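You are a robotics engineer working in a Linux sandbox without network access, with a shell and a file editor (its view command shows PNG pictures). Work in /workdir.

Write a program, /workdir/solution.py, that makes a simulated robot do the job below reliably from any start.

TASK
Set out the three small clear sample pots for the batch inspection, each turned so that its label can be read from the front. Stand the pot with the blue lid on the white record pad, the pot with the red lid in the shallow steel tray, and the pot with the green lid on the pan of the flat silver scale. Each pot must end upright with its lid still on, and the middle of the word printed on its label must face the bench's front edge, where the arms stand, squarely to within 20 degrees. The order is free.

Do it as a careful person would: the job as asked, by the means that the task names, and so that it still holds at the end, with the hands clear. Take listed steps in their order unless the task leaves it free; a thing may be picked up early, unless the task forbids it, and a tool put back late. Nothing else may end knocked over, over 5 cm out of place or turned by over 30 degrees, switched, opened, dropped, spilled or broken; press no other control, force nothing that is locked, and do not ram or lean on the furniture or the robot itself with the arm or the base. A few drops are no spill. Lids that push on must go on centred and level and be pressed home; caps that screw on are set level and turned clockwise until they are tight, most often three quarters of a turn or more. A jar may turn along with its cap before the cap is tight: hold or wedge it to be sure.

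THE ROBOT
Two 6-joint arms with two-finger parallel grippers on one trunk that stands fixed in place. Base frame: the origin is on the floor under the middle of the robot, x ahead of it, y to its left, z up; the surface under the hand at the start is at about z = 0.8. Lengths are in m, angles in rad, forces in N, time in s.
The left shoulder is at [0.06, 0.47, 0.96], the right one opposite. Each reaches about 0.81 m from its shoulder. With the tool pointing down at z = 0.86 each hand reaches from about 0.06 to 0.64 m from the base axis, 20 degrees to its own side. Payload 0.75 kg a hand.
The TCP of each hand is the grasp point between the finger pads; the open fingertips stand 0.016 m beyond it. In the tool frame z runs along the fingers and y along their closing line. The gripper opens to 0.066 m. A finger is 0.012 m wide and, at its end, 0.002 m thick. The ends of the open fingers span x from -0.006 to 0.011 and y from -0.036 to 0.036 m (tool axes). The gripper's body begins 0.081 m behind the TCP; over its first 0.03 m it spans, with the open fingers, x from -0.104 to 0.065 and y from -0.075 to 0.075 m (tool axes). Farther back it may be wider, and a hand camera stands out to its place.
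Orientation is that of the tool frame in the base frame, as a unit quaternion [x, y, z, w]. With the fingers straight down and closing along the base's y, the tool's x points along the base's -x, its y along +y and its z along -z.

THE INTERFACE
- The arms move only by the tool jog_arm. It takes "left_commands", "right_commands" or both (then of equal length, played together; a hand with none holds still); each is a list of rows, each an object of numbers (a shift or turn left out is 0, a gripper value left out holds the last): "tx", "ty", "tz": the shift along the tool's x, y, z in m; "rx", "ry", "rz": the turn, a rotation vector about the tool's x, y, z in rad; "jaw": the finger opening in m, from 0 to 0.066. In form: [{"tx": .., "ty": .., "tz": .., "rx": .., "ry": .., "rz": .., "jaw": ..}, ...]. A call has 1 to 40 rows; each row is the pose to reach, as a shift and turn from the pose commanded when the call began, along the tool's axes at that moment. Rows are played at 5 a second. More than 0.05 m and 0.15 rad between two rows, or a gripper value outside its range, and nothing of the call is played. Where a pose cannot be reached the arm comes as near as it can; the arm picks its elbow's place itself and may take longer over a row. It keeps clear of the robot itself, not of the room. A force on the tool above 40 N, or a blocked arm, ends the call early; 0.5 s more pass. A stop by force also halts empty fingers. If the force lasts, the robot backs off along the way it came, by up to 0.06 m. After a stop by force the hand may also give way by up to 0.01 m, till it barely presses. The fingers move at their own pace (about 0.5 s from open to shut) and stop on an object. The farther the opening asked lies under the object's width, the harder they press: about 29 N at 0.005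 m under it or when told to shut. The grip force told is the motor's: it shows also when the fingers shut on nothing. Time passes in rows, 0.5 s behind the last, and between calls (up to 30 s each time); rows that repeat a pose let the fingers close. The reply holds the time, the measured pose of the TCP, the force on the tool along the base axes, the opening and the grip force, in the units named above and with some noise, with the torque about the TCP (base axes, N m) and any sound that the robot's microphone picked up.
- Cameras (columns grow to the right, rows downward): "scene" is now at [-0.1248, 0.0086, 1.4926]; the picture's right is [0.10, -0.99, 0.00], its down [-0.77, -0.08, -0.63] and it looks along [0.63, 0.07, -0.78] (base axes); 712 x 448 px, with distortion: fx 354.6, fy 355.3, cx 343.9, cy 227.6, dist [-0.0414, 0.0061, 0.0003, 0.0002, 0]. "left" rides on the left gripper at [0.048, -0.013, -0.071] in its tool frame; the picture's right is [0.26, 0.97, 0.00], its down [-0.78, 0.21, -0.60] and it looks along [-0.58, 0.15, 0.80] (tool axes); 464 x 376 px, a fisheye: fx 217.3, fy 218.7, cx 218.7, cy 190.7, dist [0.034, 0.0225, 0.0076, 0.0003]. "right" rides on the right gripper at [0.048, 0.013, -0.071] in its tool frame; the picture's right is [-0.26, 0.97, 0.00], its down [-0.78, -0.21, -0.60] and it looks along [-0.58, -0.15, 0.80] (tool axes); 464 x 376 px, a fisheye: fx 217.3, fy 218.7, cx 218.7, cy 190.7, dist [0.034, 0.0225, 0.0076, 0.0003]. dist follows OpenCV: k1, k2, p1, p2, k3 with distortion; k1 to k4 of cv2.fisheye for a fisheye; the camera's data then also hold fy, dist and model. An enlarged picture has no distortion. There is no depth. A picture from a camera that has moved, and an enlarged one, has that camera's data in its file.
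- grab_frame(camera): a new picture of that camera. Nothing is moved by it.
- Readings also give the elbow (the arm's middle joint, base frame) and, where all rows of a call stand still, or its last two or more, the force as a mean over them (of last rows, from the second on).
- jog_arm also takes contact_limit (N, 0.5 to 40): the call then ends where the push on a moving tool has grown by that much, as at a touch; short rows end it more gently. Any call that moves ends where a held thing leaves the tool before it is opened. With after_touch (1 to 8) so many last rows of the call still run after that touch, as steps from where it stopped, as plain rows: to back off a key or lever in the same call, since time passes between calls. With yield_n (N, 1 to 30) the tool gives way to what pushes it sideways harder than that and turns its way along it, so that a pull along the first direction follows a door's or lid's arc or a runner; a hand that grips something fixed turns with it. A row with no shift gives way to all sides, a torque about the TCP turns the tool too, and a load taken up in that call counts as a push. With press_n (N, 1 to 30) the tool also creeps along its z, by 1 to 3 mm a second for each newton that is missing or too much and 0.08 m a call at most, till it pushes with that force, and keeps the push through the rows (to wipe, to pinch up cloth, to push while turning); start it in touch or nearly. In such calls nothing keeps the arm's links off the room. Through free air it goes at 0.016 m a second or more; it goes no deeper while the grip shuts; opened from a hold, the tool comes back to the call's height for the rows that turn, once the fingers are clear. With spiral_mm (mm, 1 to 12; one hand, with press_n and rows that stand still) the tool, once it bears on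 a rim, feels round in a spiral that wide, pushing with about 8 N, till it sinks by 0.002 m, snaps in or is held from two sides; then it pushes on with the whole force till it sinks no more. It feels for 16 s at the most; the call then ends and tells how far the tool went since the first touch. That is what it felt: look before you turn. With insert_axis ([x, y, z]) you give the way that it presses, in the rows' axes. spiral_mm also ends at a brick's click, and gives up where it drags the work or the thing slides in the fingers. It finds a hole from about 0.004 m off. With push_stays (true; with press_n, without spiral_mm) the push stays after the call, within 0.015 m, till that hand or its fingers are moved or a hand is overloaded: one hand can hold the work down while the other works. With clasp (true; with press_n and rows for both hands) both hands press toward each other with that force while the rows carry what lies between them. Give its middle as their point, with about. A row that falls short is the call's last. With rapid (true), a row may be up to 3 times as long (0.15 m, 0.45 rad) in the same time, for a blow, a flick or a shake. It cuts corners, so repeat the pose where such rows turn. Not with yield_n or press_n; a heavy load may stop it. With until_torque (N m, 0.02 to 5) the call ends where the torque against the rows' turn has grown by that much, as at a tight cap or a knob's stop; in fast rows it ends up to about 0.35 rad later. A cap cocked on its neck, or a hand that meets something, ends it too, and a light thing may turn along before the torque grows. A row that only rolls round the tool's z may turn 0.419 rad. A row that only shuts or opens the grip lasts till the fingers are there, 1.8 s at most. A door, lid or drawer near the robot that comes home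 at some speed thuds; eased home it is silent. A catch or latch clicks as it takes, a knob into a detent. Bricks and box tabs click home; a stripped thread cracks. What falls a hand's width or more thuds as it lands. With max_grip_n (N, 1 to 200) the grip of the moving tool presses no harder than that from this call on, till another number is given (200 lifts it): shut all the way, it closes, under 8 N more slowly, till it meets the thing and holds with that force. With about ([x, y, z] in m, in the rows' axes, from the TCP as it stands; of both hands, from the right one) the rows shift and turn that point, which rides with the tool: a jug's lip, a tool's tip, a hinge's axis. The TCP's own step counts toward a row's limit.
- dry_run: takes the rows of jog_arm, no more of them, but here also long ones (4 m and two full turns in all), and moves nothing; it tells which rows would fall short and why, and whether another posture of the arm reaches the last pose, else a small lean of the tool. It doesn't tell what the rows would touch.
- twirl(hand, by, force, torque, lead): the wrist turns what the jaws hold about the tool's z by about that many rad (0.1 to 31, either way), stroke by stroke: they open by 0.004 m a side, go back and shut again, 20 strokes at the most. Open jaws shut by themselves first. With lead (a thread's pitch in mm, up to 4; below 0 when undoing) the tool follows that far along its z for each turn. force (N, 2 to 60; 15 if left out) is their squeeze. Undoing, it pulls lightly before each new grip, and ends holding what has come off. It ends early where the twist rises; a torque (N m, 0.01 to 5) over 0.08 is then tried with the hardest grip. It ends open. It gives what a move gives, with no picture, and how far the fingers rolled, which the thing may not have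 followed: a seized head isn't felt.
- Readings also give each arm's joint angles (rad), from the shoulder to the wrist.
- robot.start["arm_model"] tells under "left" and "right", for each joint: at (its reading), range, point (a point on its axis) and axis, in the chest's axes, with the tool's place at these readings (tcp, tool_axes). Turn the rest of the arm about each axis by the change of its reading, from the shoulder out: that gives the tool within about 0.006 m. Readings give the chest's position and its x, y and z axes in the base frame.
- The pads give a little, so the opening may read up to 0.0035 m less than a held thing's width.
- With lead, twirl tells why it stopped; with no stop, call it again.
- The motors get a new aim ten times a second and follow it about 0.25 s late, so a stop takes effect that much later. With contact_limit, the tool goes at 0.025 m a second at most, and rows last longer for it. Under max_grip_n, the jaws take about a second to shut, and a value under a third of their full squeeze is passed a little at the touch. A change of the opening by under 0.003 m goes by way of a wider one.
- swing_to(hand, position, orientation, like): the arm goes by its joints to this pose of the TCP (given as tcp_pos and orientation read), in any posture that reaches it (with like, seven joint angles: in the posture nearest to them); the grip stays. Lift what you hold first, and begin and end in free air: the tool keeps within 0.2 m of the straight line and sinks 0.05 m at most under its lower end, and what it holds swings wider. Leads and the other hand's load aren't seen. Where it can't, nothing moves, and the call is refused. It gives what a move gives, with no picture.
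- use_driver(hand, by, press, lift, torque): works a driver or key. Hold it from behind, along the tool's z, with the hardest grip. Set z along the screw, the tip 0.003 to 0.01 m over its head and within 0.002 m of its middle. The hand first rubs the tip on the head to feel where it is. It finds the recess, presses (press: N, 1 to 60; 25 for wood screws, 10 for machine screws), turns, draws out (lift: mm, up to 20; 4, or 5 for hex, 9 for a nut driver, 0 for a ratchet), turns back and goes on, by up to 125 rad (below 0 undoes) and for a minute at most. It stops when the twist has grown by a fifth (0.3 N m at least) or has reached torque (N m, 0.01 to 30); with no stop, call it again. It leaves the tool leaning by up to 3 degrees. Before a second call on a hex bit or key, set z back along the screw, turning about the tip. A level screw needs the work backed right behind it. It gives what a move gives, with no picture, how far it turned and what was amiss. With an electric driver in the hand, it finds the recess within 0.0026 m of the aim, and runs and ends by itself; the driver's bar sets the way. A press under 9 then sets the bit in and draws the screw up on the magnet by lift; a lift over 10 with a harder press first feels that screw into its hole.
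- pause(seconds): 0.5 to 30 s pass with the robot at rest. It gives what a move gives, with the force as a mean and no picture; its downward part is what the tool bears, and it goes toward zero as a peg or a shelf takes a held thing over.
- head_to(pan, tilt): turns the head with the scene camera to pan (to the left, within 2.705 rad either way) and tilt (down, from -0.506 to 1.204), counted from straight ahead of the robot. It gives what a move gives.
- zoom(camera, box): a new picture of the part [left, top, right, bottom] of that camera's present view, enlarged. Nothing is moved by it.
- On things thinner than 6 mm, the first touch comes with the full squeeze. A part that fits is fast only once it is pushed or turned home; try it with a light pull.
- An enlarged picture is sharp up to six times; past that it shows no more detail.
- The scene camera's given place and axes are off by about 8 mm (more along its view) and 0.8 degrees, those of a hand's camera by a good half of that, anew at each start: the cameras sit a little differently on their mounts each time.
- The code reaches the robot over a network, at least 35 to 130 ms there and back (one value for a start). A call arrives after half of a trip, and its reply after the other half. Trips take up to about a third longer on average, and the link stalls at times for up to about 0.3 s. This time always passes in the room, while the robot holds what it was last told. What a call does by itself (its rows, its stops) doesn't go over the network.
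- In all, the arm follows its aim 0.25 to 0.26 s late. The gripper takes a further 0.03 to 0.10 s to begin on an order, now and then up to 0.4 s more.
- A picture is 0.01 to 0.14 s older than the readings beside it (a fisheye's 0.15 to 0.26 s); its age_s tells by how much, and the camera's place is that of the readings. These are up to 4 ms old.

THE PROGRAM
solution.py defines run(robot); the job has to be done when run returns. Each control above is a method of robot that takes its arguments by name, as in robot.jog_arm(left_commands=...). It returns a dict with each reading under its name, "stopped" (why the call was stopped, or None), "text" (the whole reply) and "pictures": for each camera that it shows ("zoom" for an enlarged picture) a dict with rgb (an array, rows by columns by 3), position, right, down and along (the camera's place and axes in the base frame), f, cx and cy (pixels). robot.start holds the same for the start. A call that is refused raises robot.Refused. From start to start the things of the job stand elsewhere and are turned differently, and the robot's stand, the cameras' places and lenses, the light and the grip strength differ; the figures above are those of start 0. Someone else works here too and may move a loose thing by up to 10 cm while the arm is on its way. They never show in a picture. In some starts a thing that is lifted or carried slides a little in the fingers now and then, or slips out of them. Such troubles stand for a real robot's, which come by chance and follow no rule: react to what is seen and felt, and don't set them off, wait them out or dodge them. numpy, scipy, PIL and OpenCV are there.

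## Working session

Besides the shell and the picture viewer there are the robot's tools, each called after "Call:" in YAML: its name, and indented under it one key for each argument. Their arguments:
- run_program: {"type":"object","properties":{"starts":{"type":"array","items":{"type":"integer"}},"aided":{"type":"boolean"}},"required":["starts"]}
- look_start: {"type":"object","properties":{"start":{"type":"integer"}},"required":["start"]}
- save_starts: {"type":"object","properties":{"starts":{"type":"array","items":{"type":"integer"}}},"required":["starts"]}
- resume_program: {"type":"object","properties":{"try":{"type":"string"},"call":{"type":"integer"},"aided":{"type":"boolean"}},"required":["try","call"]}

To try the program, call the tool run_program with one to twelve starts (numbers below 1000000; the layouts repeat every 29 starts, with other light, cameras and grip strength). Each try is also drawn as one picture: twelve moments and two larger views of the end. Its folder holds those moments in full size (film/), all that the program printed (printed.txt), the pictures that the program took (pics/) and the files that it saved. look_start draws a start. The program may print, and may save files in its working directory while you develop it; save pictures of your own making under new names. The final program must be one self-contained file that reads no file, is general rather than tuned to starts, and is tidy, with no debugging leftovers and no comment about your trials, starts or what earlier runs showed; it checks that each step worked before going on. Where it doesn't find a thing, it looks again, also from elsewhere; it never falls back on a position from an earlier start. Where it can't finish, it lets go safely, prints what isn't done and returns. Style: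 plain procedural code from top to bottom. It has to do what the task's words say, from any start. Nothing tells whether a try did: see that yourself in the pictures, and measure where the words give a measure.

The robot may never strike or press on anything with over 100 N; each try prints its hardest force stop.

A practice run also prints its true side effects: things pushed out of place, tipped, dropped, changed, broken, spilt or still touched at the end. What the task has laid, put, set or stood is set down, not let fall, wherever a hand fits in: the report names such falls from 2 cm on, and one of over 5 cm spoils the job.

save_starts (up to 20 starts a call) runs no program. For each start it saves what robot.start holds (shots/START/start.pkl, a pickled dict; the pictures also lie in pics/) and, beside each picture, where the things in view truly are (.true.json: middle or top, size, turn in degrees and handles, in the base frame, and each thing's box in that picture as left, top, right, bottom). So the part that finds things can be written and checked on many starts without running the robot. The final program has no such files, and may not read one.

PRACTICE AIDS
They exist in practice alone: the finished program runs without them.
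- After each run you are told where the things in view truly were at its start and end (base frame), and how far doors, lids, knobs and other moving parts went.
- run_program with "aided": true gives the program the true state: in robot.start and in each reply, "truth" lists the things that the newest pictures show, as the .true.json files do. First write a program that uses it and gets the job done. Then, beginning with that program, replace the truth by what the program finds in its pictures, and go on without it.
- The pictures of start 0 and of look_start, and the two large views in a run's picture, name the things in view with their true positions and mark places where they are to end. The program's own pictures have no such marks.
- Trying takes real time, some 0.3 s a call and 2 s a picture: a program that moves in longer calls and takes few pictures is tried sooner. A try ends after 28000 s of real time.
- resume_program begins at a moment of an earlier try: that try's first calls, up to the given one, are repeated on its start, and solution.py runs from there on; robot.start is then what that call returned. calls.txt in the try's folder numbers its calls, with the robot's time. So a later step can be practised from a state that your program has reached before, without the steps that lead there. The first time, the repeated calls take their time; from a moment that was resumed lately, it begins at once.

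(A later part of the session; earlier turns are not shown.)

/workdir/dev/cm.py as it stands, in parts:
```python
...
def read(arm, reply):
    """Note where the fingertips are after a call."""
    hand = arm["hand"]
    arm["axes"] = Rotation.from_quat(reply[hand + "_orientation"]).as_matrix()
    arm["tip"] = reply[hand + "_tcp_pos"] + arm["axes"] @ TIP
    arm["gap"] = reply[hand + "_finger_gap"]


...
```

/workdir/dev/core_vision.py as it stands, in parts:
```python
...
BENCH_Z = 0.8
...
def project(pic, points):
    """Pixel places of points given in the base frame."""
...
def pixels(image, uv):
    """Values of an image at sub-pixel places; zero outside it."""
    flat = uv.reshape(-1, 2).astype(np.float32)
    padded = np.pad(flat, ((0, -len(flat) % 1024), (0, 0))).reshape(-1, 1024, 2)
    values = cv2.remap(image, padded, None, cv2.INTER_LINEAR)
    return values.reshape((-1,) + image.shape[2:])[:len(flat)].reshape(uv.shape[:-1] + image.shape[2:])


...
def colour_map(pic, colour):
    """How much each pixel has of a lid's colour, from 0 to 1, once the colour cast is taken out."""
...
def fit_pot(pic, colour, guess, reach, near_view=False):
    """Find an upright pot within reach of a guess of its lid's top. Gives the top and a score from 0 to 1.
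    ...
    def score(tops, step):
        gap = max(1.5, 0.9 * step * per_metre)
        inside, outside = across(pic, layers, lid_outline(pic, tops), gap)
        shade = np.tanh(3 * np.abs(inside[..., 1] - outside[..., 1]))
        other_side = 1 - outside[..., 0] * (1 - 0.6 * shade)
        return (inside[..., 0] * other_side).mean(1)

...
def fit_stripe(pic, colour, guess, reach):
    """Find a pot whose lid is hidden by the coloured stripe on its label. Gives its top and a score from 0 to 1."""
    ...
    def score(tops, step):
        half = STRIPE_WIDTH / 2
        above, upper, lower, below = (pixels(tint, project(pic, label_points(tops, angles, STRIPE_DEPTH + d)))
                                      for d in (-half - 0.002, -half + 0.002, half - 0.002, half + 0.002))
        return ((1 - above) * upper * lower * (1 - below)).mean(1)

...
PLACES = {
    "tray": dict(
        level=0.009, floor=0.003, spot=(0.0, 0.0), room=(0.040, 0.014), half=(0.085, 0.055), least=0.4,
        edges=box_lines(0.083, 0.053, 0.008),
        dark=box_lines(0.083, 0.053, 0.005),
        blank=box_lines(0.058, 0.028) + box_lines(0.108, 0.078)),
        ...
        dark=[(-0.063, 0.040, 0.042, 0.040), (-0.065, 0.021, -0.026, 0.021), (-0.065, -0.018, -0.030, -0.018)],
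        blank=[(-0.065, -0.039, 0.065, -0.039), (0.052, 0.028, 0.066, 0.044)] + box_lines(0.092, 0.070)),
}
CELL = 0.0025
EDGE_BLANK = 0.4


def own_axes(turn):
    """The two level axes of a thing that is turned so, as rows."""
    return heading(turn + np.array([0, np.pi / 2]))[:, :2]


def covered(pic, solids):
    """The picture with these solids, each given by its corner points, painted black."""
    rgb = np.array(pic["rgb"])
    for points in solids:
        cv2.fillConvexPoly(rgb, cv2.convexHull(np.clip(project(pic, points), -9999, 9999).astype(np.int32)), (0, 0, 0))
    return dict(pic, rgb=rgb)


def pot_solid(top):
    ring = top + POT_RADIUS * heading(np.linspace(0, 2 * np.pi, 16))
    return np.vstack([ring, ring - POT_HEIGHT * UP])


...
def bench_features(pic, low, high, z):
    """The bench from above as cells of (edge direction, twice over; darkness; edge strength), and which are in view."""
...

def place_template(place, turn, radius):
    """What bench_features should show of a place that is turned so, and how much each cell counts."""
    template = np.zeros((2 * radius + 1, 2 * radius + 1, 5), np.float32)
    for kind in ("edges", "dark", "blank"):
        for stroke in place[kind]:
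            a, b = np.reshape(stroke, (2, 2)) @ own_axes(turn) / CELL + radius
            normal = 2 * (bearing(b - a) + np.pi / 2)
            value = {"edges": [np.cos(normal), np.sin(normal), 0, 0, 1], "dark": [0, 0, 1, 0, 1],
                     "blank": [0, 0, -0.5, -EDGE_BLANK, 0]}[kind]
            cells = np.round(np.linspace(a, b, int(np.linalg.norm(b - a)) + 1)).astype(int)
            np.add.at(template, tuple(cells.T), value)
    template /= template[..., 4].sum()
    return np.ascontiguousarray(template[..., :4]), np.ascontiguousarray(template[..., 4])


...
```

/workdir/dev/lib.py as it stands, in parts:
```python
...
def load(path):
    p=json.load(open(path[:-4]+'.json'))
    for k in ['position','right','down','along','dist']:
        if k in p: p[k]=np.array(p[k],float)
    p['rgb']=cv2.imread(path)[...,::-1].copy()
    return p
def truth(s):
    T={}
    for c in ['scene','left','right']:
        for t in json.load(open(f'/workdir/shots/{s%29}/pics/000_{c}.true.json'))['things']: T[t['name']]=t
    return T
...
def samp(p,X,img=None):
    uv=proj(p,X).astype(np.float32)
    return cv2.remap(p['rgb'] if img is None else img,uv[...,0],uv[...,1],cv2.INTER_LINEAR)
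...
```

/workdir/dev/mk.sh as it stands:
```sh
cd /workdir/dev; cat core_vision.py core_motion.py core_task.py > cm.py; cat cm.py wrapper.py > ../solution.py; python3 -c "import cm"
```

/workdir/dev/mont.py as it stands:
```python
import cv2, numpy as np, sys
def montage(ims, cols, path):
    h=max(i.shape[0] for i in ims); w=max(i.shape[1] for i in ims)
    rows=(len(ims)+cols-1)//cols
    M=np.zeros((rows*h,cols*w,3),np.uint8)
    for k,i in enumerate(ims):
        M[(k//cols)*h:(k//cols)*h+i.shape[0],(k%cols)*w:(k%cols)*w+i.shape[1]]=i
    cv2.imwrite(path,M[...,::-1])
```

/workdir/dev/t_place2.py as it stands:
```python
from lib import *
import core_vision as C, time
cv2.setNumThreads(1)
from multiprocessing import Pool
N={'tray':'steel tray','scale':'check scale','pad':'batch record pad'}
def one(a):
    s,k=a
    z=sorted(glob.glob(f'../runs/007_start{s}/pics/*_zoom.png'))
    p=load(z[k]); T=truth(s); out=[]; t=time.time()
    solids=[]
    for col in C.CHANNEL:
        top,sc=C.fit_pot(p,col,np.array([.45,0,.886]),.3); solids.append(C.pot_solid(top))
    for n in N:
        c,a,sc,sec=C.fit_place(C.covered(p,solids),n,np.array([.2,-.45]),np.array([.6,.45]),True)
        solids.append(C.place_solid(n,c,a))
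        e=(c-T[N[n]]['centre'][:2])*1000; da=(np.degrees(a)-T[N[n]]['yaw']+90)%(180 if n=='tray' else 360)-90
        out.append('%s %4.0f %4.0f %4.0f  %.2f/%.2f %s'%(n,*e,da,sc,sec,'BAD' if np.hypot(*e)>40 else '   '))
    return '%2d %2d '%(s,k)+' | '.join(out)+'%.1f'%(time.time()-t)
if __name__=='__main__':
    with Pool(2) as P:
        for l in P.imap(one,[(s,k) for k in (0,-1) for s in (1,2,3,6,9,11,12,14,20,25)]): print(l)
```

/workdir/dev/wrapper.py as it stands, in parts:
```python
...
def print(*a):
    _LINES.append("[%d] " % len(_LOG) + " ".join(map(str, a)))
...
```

View /workdir/dev/m1.png

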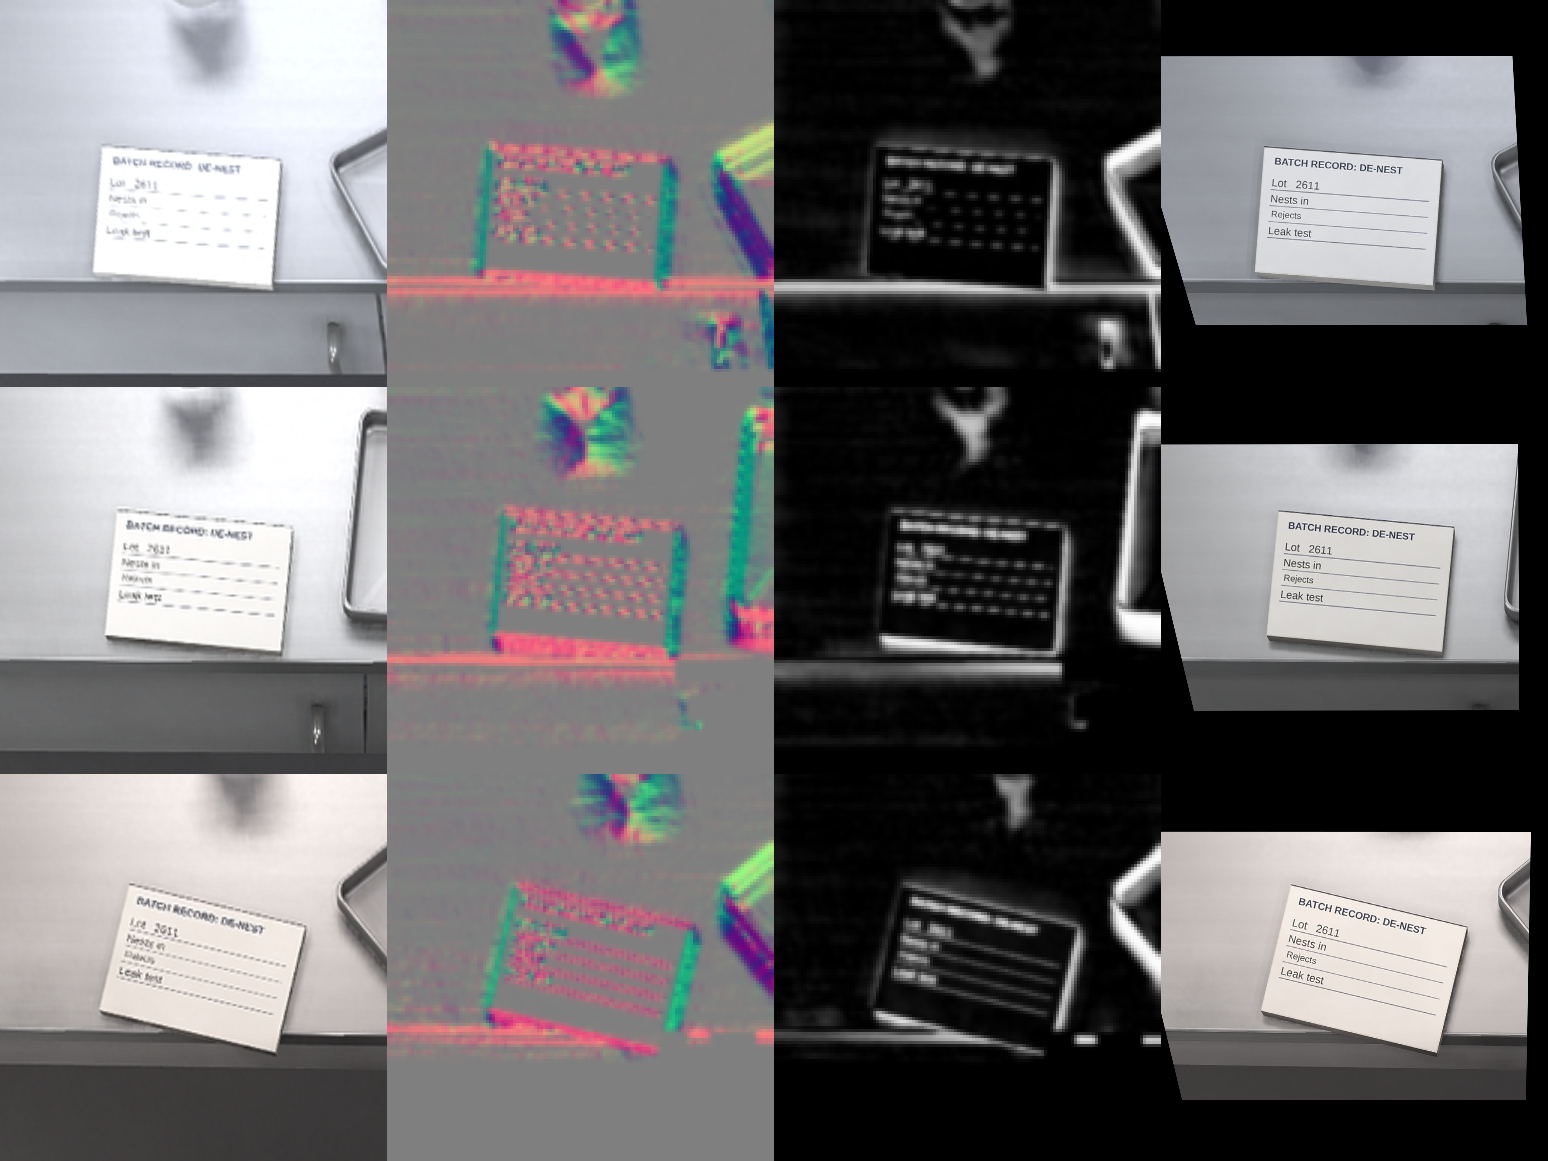

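```bash
cd /workdir/dev; python3 - <<'E'
s=open('core_vision.py').read()
i=s.index('def place_template')
s=s[:i]+'''def place_template(place, turn, axis, radius):
    """What bench_features should show of a place's strokes along one of its axes, and how much each cell counts."""
    template = np.zeros((2 * radius + 1, 2 * radius + 1, 5), np.float32)
    normal = 2 * turn + np.pi * (1 - axis)
    values = {"edges": [np.cos(normal), np.sin(normal), 0, 0, 1], "dark": [0, 0, 1, 0, 1], "blank": [0, 0, -0.5, -0.4, 0]}
    for kind, value in values.items():
        for ends in np.reshape(place[kind], (-1, 2, 2)):
            if ends[0, axis] != ends[1, axis]:
                a, b = ends @ own_axes(turn) / CELL + radius
                cells = np.round(np.linspace(a, b, int(np.linalg.norm(b - a)) + 1)).astype(int)
                np.add.at(template, tuple(cells.T), value)
    template /= template[..., 4].sum()
    return np.ascontiguousarray(template[..., :4]), np.ascontiguousarray(template[..., 4])


def fit_place(pic, name, low, high, turns, full=False):
    """The best match of a place with its middle between two corners: middle, turn and score."""
    place = PLACES[name]
    radius = int(0.14 / CELL)
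    features, seen = bench_features(pic, low - radius * CELL, high + radius * CELL, BENCH_Z + place["level"])
    best = (low, 0.0, -1.0)
    allm = -1
    for turn in turns:
        match = 1
        for axis in (0, 1):
            template, weight = place_template(place, turn, axis, radius)
            share_seen = np.maximum(cv2.matchTemplate(seen, weight, cv2.TM_CCORR), 0.4)
            match *= np.sqrt(np.maximum(cv2.matchTemplate(features, template, cv2.TM_CCORR), 0) / np.sqrt(share_seen))
        allm = np.maximum(allm, match)
        if match.max() > best[2]:
            best = (low + CELL * np.array(np.unravel_index(match.argmax(), match.shape)), turn, float(match.max()))
    if full:
        i, j = np.indices(allm.shape)
        far = np.hypot(low[0] + i * CELL - best[0][0], low[1] + j * CELL - best[0][1]) > 0.025
        return best + (float(allm[far].max()),)
    return best
'''
s=s.replace("EDGE_BLANK = 0.4\n","")
s=s.replace("(0.052, 0.028, 0.066, 0.044)]","(0.060, 0.026, 0.060, 0.044)]")
open('core_vision.py','w').write(s)
E
sed -i 's/np.array(\[.6,.45\]),True)/np.array([.6,.45]),np.radians(np.arange(0,360,5)),True)/' t_place2.py; python3 t_place2.py
```

```text
 1  0 tray   -8   -1    2  0.74/0.36     | scale   -7   -3    0  0.57/0.36     | pad   -4    1    2  0.53/0.28    13.4
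 2  0 tray    3    5    2  0.75/0.35     | scale    8   10    0  0.55/0.38     | pad    4    2   -1  0.42/0.29    14.8
 3  0 tray    8   -7   -1  0.74/0.41     | scale    5   -5    0  0.57/0.36     | pad   13  -11    1  0.51/0.29    13.4
 6  0 tray   -7   -4   -2  0.76/0.32     | scale   -5   -3    0  0.59/0.40     | pad   -6   -5    2  0.47/0.28    14.2
 9  0 tray   -7  -13    0  0.76/0.36     | scale   -7  -18    0  0.52/0.36     | pad   -2   -7   -2  0.42/0.25    15.1
11  0 tray   -3   -3    0  0.70/0.33     | scale   -5    0    0  0.56/0.39     | pad   -1   -5    0  0.45/0.23    13.1
12  0 tray  -22    6    2  0.71/0.32     | scale  -22   10    0  0.54/0.33     | pad  -19    5   -1  0.41/0.24    12.9
14  0 tray   11    7    0  0.65/0.39     | scale   13   13    0  0.56/0.37     | pad    9    7    0  0.58/0.31    13.3
20  0 tray   14  -12   -3  0.65/0.33     | scale   15  -10    0  0.59/0.38     | pad   14  -14   -2  0.47/0.27    12.9
25  0 tray   -4   25   -1  0.73/0.35     | scale   -3   27    0  0.52/0.36     | pad   -1   22    2  0.43/0.33    13.2
 1 -1 tray   -8   -1    2  0.63/0.41     | scale   -7   -3    0  0.54/0.37     | pad   -4   -2    2  0.42/0.26    15.3
 2 -1 tray    6    5    2  0.66/0.37     | scale    8   10    0  0.53/0.41     | pad    4    2   -1  0.38/0.29    14.6
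 3 -1 tray    8   -7   -1  0.69/0.34     | scale    5   -5    0  0.54/0.36     | pad   13  -11    1  0.41/0.26    14.3
 6 -1 tray   -7   -4   -2  0.67/0.36     | scale   -5   -3    0  0.57/0.40     | pad   -6   -5    2  0.39/0.29    14.0
 9 -1 tray   -7  -13    0  0.66/0.39     | scale   -7  -18    0  0.48/0.35     | pad   -2   -7   -2  0.34/0.25    14.8
11 -1 tray   -3   -3    0  0.58/0.37     | scale   -5    0    0  0.54/0.39     | pad   -1   -5    0  0.37/0.23    16.6
12 -1 tray  -22    6    2  0.60/0.30     | scale  -22   10    0  0.53/0.37     | pad  -19    5   -1  0.41/0.24    14.8
14 -1 tray   14    7    0  0.52/0.44     | scale   13   13    0  0.54/0.40     | pad    9    7    0  0.41/0.19    17.6
20 -1 tray   17  -12    2  0.49/0.36     | scale   15  -10    0  0.58/0.40     | pad   14  -16   -2  0.40/0.30    16.5
25 -1 tray   -4   25   -1  0.67/0.35     | scale   -3   27    0  0.48/0.35     | pad   -1   22    2  0.45/0.32    16.8
```

```bash
cd /workdir/dev; cat > t_held.py <<'E'
from lib import *
import core_vision as C, time
cv2.setNumThreads(1)
from multiprocessing import Pool
N={'tray':'steel tray','scale':'check scale','pad':'batch record pad'}
J=[('blue','pad','blue pot lid'),('red','tray','red pot lid'),('green','scale','green pot lid')]
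def one(a):
    s,j=a; col,n,pot=J[j]
    z=sorted(glob.glob(f'../runs/007_start{s}/pics/*_zoom.png'))
    log=pickle.load(open(f'../runs/007_start{s}/log.pkl','rb'))
    idx=[i for i,l in enumerate(log) if l[0]=='zoom']
    T=truth(s); c0=np.array(T[N[n]]['centre'][:2]); turns=np.radians(np.arange(0,360,4))
    c1,a1,s1,r1=C.fit_place(load(z[5*j+2]),n,c0-.11,c0+.11,turns,True)
    i=idx[5*j+3]; tr={}
    for k in (i-1,i):
        for t in log[k][2]['truth']: tr[t['name']]=t
    true_top=np.array(tr[pot]['centre'])+[0,0,.0075]
    p=load(z[5*j+3])
    top,ss=C.fit_stripe(p,col,true_top+[.01,-.01,0],.05)
    c2,a2,s2,r2=C.fit_place(C.covered(p,[C.pot_solid(top)]),n,c0-.11,c0+.11,turns,True)
    e=((top[:2]-c2)-(true_top[:2]-c0))*1000
    return '%2d %5s free %.2f/%.2f  held %.2f/%.2f  shift %3.0f %3.0f turn %3.0f| stripe %.2f  relative error %5.1f %5.1f'%(s,n,s1,r1,s2,r2,*((c2-c1)*1000),(np.degrees(a2-a1)+90)%360-90,ss,*e)
if __name__=='__main__':
    with Pool(2) as P:
        for l in P.imap(one,[(s,j) for j in range(3) for s in (1,2,3,6,9,11,12,14,20,25)]): print(l)
E
time python3 t_held.py
```

```text
 1   pad free 0.60/0.34  held 0.50/0.33  shift   0   0 turn   0| stripe 0.80  relative error  -1.5   0.0
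 2   pad free 0.58/0.35  held 0.49/0.33  shift   0   0 turn   0| stripe 0.54  relative error  -3.0   0.5
 3   pad free 0.64/0.36  held 0.53/0.34  shift   0   0 turn   0| stripe 0.81  relative error  -1.5  -0.5
 6   pad free 0.56/0.35  held 0.46/0.35  shift   0   0 turn   0| stripe 0.76  relative error   0.5  -1.0
 9   pad free 0.54/0.28  held 0.45/0.26  shift   0   0 turn   0| stripe 0.70  relative error  -2.5   0.0
11   pad free 0.63/0.38  held 0.48/0.30  shift   0   0 turn   0| stripe 0.67  relative error  -1.0  -1.0
12   pad free 0.55/0.31  held 0.47/0.28  shift   0   0 turn   0| stripe 0.77  relative error  -1.5  -2.0
14   pad free 0.67/0.33  held 0.50/0.24  shift   0   0 turn   0| stripe 0.81  relative error   0.5  -1.5
20   pad free 0.53/0.28  held 0.47/0.25  shift   0   0 turn   0| stripe 0.74  relative error  -4.0  -2.5
25   pad free 0.64/0.38  held 0.57/0.36  shift   0   0 turn   0| stripe 0.72  relative error  -1.0  -1.5
 1  tray free 0.80/0.30  held 0.62/0.33  shift   0   0 turn 176| stripe 0.44  relative error   2.0   1.0
 2  tray free 0.80/0.27  held 0.65/0.25  shift   0   3 turn 176| stripe 0.53  relative error   2.5  -3.0
 3  tray free 0.79/0.28  held 0.70/0.37  shift   0   0 turn   0| stripe 0.48  relative error   1.5   1.8
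 6  tray free 0.83/0.24  held 0.71/0.29  shift   0   3 turn 180| stripe 0.50  relative error   4.5  -3.5
 9  tray free 0.82/0.25  held 0.68/0.27  shift   0   0 turn   0| stripe 0.58  relative error   3.5   0.5
11  tray free 0.66/0.23  held 0.46/0.21  shift -20   3 turn  -4| stripe 0.53  relative error  18.5  -2.0
12  tray free 0.80/0.28  held 0.67/0.31  shift   3   3 turn  -4| stripe 0.38  relative error   2.0  -1.5
14  tray free 0.69/0.37  held 0.52/0.34  shift   0   0 turn   0| stripe 0.55  relative error   1.0   1.0
20  tray free 0.72/0.32  held 0.51/0.27  shift  -3   0 turn   0| stripe 0.55  relative error   0.0   2.0
25  tray free 0.76/0.34  held 0.62/0.38  shift   0   0 turn   0| stripe 0.51  relative error   2.5  -1.5
 1 scale free 0.38/0.16  held 0.17/0.11  shift   0   0 turn   0| stripe 0.69  relative error   0.5  -0.5
 2 scale free 0.47/0.20  held 0.34/0.14  shift   3   0 turn   0| stripe 0.68  relative error  -1.7   0.0
 3 scale free 0.45/0.19  held 0.24/0.10  shift   0   0 turn   0| stripe 0.66  relative error  -1.5   0.8
 6 scale free 0.46/0.18  held 0.37/0.18  shift   0   0 turn   0| stripe 0.63  relative error  -0.5   0.5
 9 scale free 0.39/0.18  held 0.21/0.15  shift   0   0 turn 180| stripe 0.80  relative error  -4.5   1.0
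11 scale free 0.45/0.19  held 0.29/0.17  shift   3   0 turn   4| stripe 0.50  relative error  -0.5   0.0
12 scale free 0.40/0.16  held 0.27/0.13  shift   3   0 turn 180| stripe 0.55  relative error  -1.0   0.0
14 scale free 0.44/0.16  held 0.38/0.11  shift   0   0 turn   0| stripe 0.81  relative error  -1.5   0.5
20 scale free 0.43/0.14  held 0.34/0.12  shift  -3   0 turn   0| stripe 0.60  relative error   0.0   2.0
25 scale free 0.42/0.14  held 0.20/0.17  shift 103  -3 turn 176| stripe 0.53  relative error -104.0  -2.0
real	1m29.627s
user	2m53.553s
sys	0m1.776s
```

```bash
cd /workdir/dev; python3 - <<'E'
from lib import *
import core_vision as C
ims=[]
for s,k,nm in ((11,8,'steel tray'),(20,8,'steel tray')):
    z=sorted(glob.glob(f'../runs/007_start{s}/pics/*_zoom.png'))
    p=load(z[k]); T=truth(s); c=np.array(T[nm]['centre'][:2])
    low,high=c-.16,c+.16
    f,seen=C.bench_features(p,low,high,.809)
    xs,ys=np.linspace(low[0],high[0],387),np.linspace(low[1],high[1],387)
    v=samp(p,np.stack(np.broadcast_arrays(xs[:,None],ys[None],.809),-1))
    ims.append(v[::-1,::-1])
    g=np.dstack([f[...,0]*.5+.5,f[...,1]*.5+.5,f[...,3]*0+.5]); ims.append(cv2.resize((g*255).astype(np.uint8),(387,387),interpolation=cv2.INTER_NEAREST)[::-1,::-1])
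    ims.append(cv2.resize((np.dstack([f[...,2]]*3)*255).astype(np.uint8),(387,387),interpolation=cv2.INTER_NEAREST)[::-1,::-1])
    ims.append(cv2.resize((np.dstack([seen]*3)*255).astype(np.uint8),(387,387),interpolation=cv2.INTER_NEAREST)[::-1,::-1])
montage(ims,4,'m1.png')
E
```

```text
(no output)
```

View /workdir/dev/m1.png

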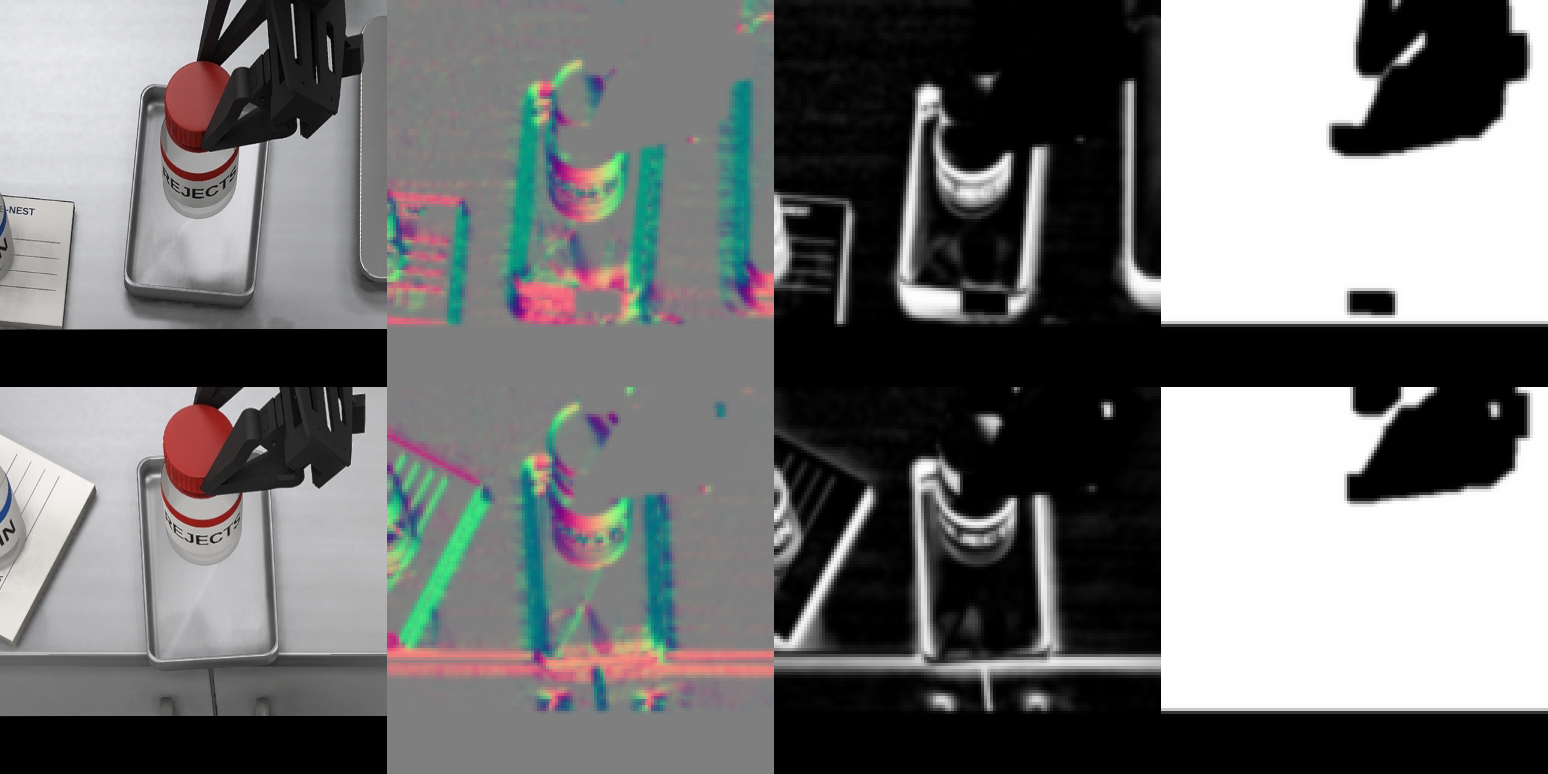

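```bash
cd /workdir; python3 - <<'E'
import glob,re
for d in sorted(glob.glob('runs/007*')):
    out=[];cur=[];last=None
    for l in open(d+'/trace.txt'):
        m=re.match(r'\[(\d+)\]\s+down \[(.*?)\] \[(.*?)\]',l)
        if m and m.group(1)!=last:
            last=m.group(1); cur.append('%.0f:%.0f'%(float(m.group(2).split()[2])*1000,float(m.group(3).split()[0])*1000))
        if 'eased' in l: out.append(' '.join(cur)); cur=[]
    print(d[9:],' | '.join(out))
E
grep -h plan runs/007*/trace.txt | awk '{$1="";print}' | paste - - -
```

```text
start1 8:1 5:-0 2:-3 1:-11 | 7:5 3:4 -1:6 -1:1 -1:-4 -2:-8 | 9:2 5:0 1:1 1:-6
start11 8:3 3:6 -0:6 -1:0 -2:-7 | 8:-1 8:-6 | 7:5 4:0 1:3 0:-4 -0:-9
start12 8:1 4:2 1:2 -2:-3 -3:-10 | 6:6 2:2 0:0 0:-4 0:-10 | 7:2 4:2 -0:4 -4:2 -6:0 -7:-4 -7:-11
start14 9:1 5:2 1:-0 1:-7 | 8:2 4:2 4:-4 4:-12 | 10:-0 5:0 1:-1 -1:-4 -1:-11
start2 9:1 5:1 1:1 1:-5 1:-13 | 7:5 4:5 -0:4 -1:-1 -1:-9 | 9:-1 5:-3 5:-9
start20 7:2 3:3 -1:3 -2:-1 -2:-9 | 4:8 0:8 -2:7 -4:1 -4:-2 -4:-7 | 8:0 3:3 -1:3 -1:-3 -2:-8
start25 9:-1 4:-0 0:1 -2:-4 -2:-10 | 8:4 4:5 4:-0 4:-5 | 9:1 4:1 1:2 -2:-2 -2:-9
start3 9:-1 5:-2 1:-2 -1:-6 | 5:4 4:2 4:-3 4:-8 | 7:1 3:1 2:-4 2:-10
start6 9:-1 5:3 2:1 -1:-2 -1:-8 | 12:-2 12:-9 | 7:6 4:5 -1:7 -5:7 -7:3 -8:-3 -8:-7
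start9 8:2 5:4 0:4 -2:0 -3:-6 | 5:6 2:7 1:2 1:-4 1:-12 | 9:1 5:1 2:-2 2:-9
 plan left [-33. 15. -88.]	 plan left [-46. 30. 9.]	 plan right [ 35. 25. -19.]
 plan left [-35. 15. -90.]	 plan right [40. 35. 95.]	 plan right [ 29. 30. -26.]
 plan left [-31. 15. -85.]	 plan left [-43. 35. 13.]	 plan right [ 35. 35. -20.]
 plan left [-36. 15. -92.]	 plan right [43. 30. 98.]	 plan right [ 32. 25. -23.]
 plan left [-41. 15. -98.]	 plan right [40. 20. 95.]	 plan right [ 28. 20. -28.]
 plan left [-31. 15. -87.]	 plan right [42. 45. 96.]	 plan right [ 31. 40. -24.]
 plan left [-28. 15. -82.]	 plan left [-41. 35. 16.]	 plan right [ 35. 40. -19.]
 plan left [-33. 15. -88.]	 plan right [ 45. 35. 101.]	 plan right [ 34. 25. -20.]
 plan left [-35. 15. -91.]	 plan right [40. 35. 95.]	 plan right [ 29. 30. -26.]
 plan left [-42. 15. -96.]	 plan right [38. 20. 94.]	 plan right [ 25. 15. -31.]
```

```bash
cd /workdir/dev; cp core_task.py old_task.py; python3 - <<'E'
s=open('core_vision.py').read()
i=s.index('def fit_place')
s=s[:i]+'''def fit_place(pic, name, low, high, turns=np.radians(np.arange(0, 360, 5))):
    """The best match of a place with its middle between two corners: middle, turn and score."""
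    place = PLACES[name]
    radius = int(0.14 / CELL)
    features, seen = bench_features(pic, low - radius * CELL, high + radius * CELL, BENCH_Z + place["level"])
    best = (low, 0.0, -1.0)
    for turn in turns:
        match = 1
        for axis in (0, 1):
            template, weight = place_template(place, turn, axis, radius)
            share_seen = np.maximum(cv2.matchTemplate(seen, weight, cv2.TM_CCORR), 0.4)
            match *= np.sqrt(np.maximum(cv2.matchTemplate(features, template, cv2.TM_CCORR), 0) / np.sqrt(share_seen))
        if match.max() > best[2]:
            best = (low + CELL * np.array(np.unravel_index(match.argmax(), match.shape)), turn, float(match.max()))
    return best


def front_direction(pic):
    """The bearing that points squarely at the bench's front edge: the longest straight edge near the robot."""
    low, high = np.array([0.12, -0.42]), np.array([0.40, 0.42])
    features = bench_features(pic, low, high, BENCH_Z)[0]
    xs, ys = np.arange(0.20, 0.32, CELL)[:, None], np.arange(low[1], high[1], CELL)

    def straightness(angle):
        cells = np.stack(np.broadcast_arrays(ys - low[1], xs - np.tan(angle) * ys - low[0]), -1) / CELL
        return (pixels(features, cells) @ [np.cos(2 * angle), np.sin(2 * angle), 0, 0]).mean(1).max()

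    return np.pi + max(np.radians(np.arange(-15, 15.1, 0.5)), key=straightness)


def rack_points(pic):
    """Places on the bench that look blue, as the sample rack does."""
    points = np.stack(np.meshgrid(np.arange(0.2, 0.7, 0.01), np.arange(-0.45, 0.45, 0.01), BENCH_Z), -1).reshape(-1, 3)
    tint = cv2.erode(colour_map(pic, "blue"), np.ones((3, 3)))
    return points[pixels(tint, project(pic, points)) > 0.7]
'''
open('core_vision.py','w').write(s)
E
python3 - <<'E'
import sys; sys.path.insert(0,'/workdir/dev')
import os; os.chdir('/workdir/dev')
from lib import *
import core_vision as C
print([float(np.degrees(C.front_direction(load(f'../shots/{s}/pics/000_scene.png'))-np.pi).round(1)) for s in range(29)])
for s in (1,2,3,6,9,11,12,14,20,25):
    z=sorted(glob.glob(f'../runs/007_start{s}/pics/*_zoom.png')); o=[]
    for k in (0,-1):
        p=load(z[k]); top,sc=C.fit_pot(p,'blue',np.array([.45,0,.886]),.3)
        r=C.rack_points(C.covered(p,[C.pot_solid(top)]))
        o+=[np.degrees(C.front_direction(p)-np.pi).round(1),len(r),r.min(0)[:2].round(2),r.max(0)[:2].round(2)]
    print(s,truth(s)['blue sample rack']['centre'][:2],*o)
E
```

```text
[0.0, -0.5, 0.5, -0.5, 0.0, -0.5, 0.0, -0.5, -0.5, -0.5, 1.0, -0.5, 0.0, 0.0, 0.5, 0.0, 0.0, 1.0, -1.0, 0.5, 0.0, 0.5, -0.5, 0.5, 0.0, 0.0, 1.0, 0.5, -0.5]
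1 [0.575, 0.27] -0.5 33 [0.56 0.21] [0.63 0.35] -0.5 46 [0.56 0.21] [0.63 0.35]
2 [0.575, 0.17] 0.5 36 [0.56 0.12] [0.63 0.25] 0.5 47 [0.56 0.11] [0.63 0.25]
3 [0.575, 0.27] -0.5 31 [0.57 0.2 ] [0.64 0.34] -0.5 56 [0.39 0.2 ] [0.63 0.4 ]Traceback (most recent call last):
  File "<stdin>", line 12, in <module>
KeyError: 'blue sample rack'
```

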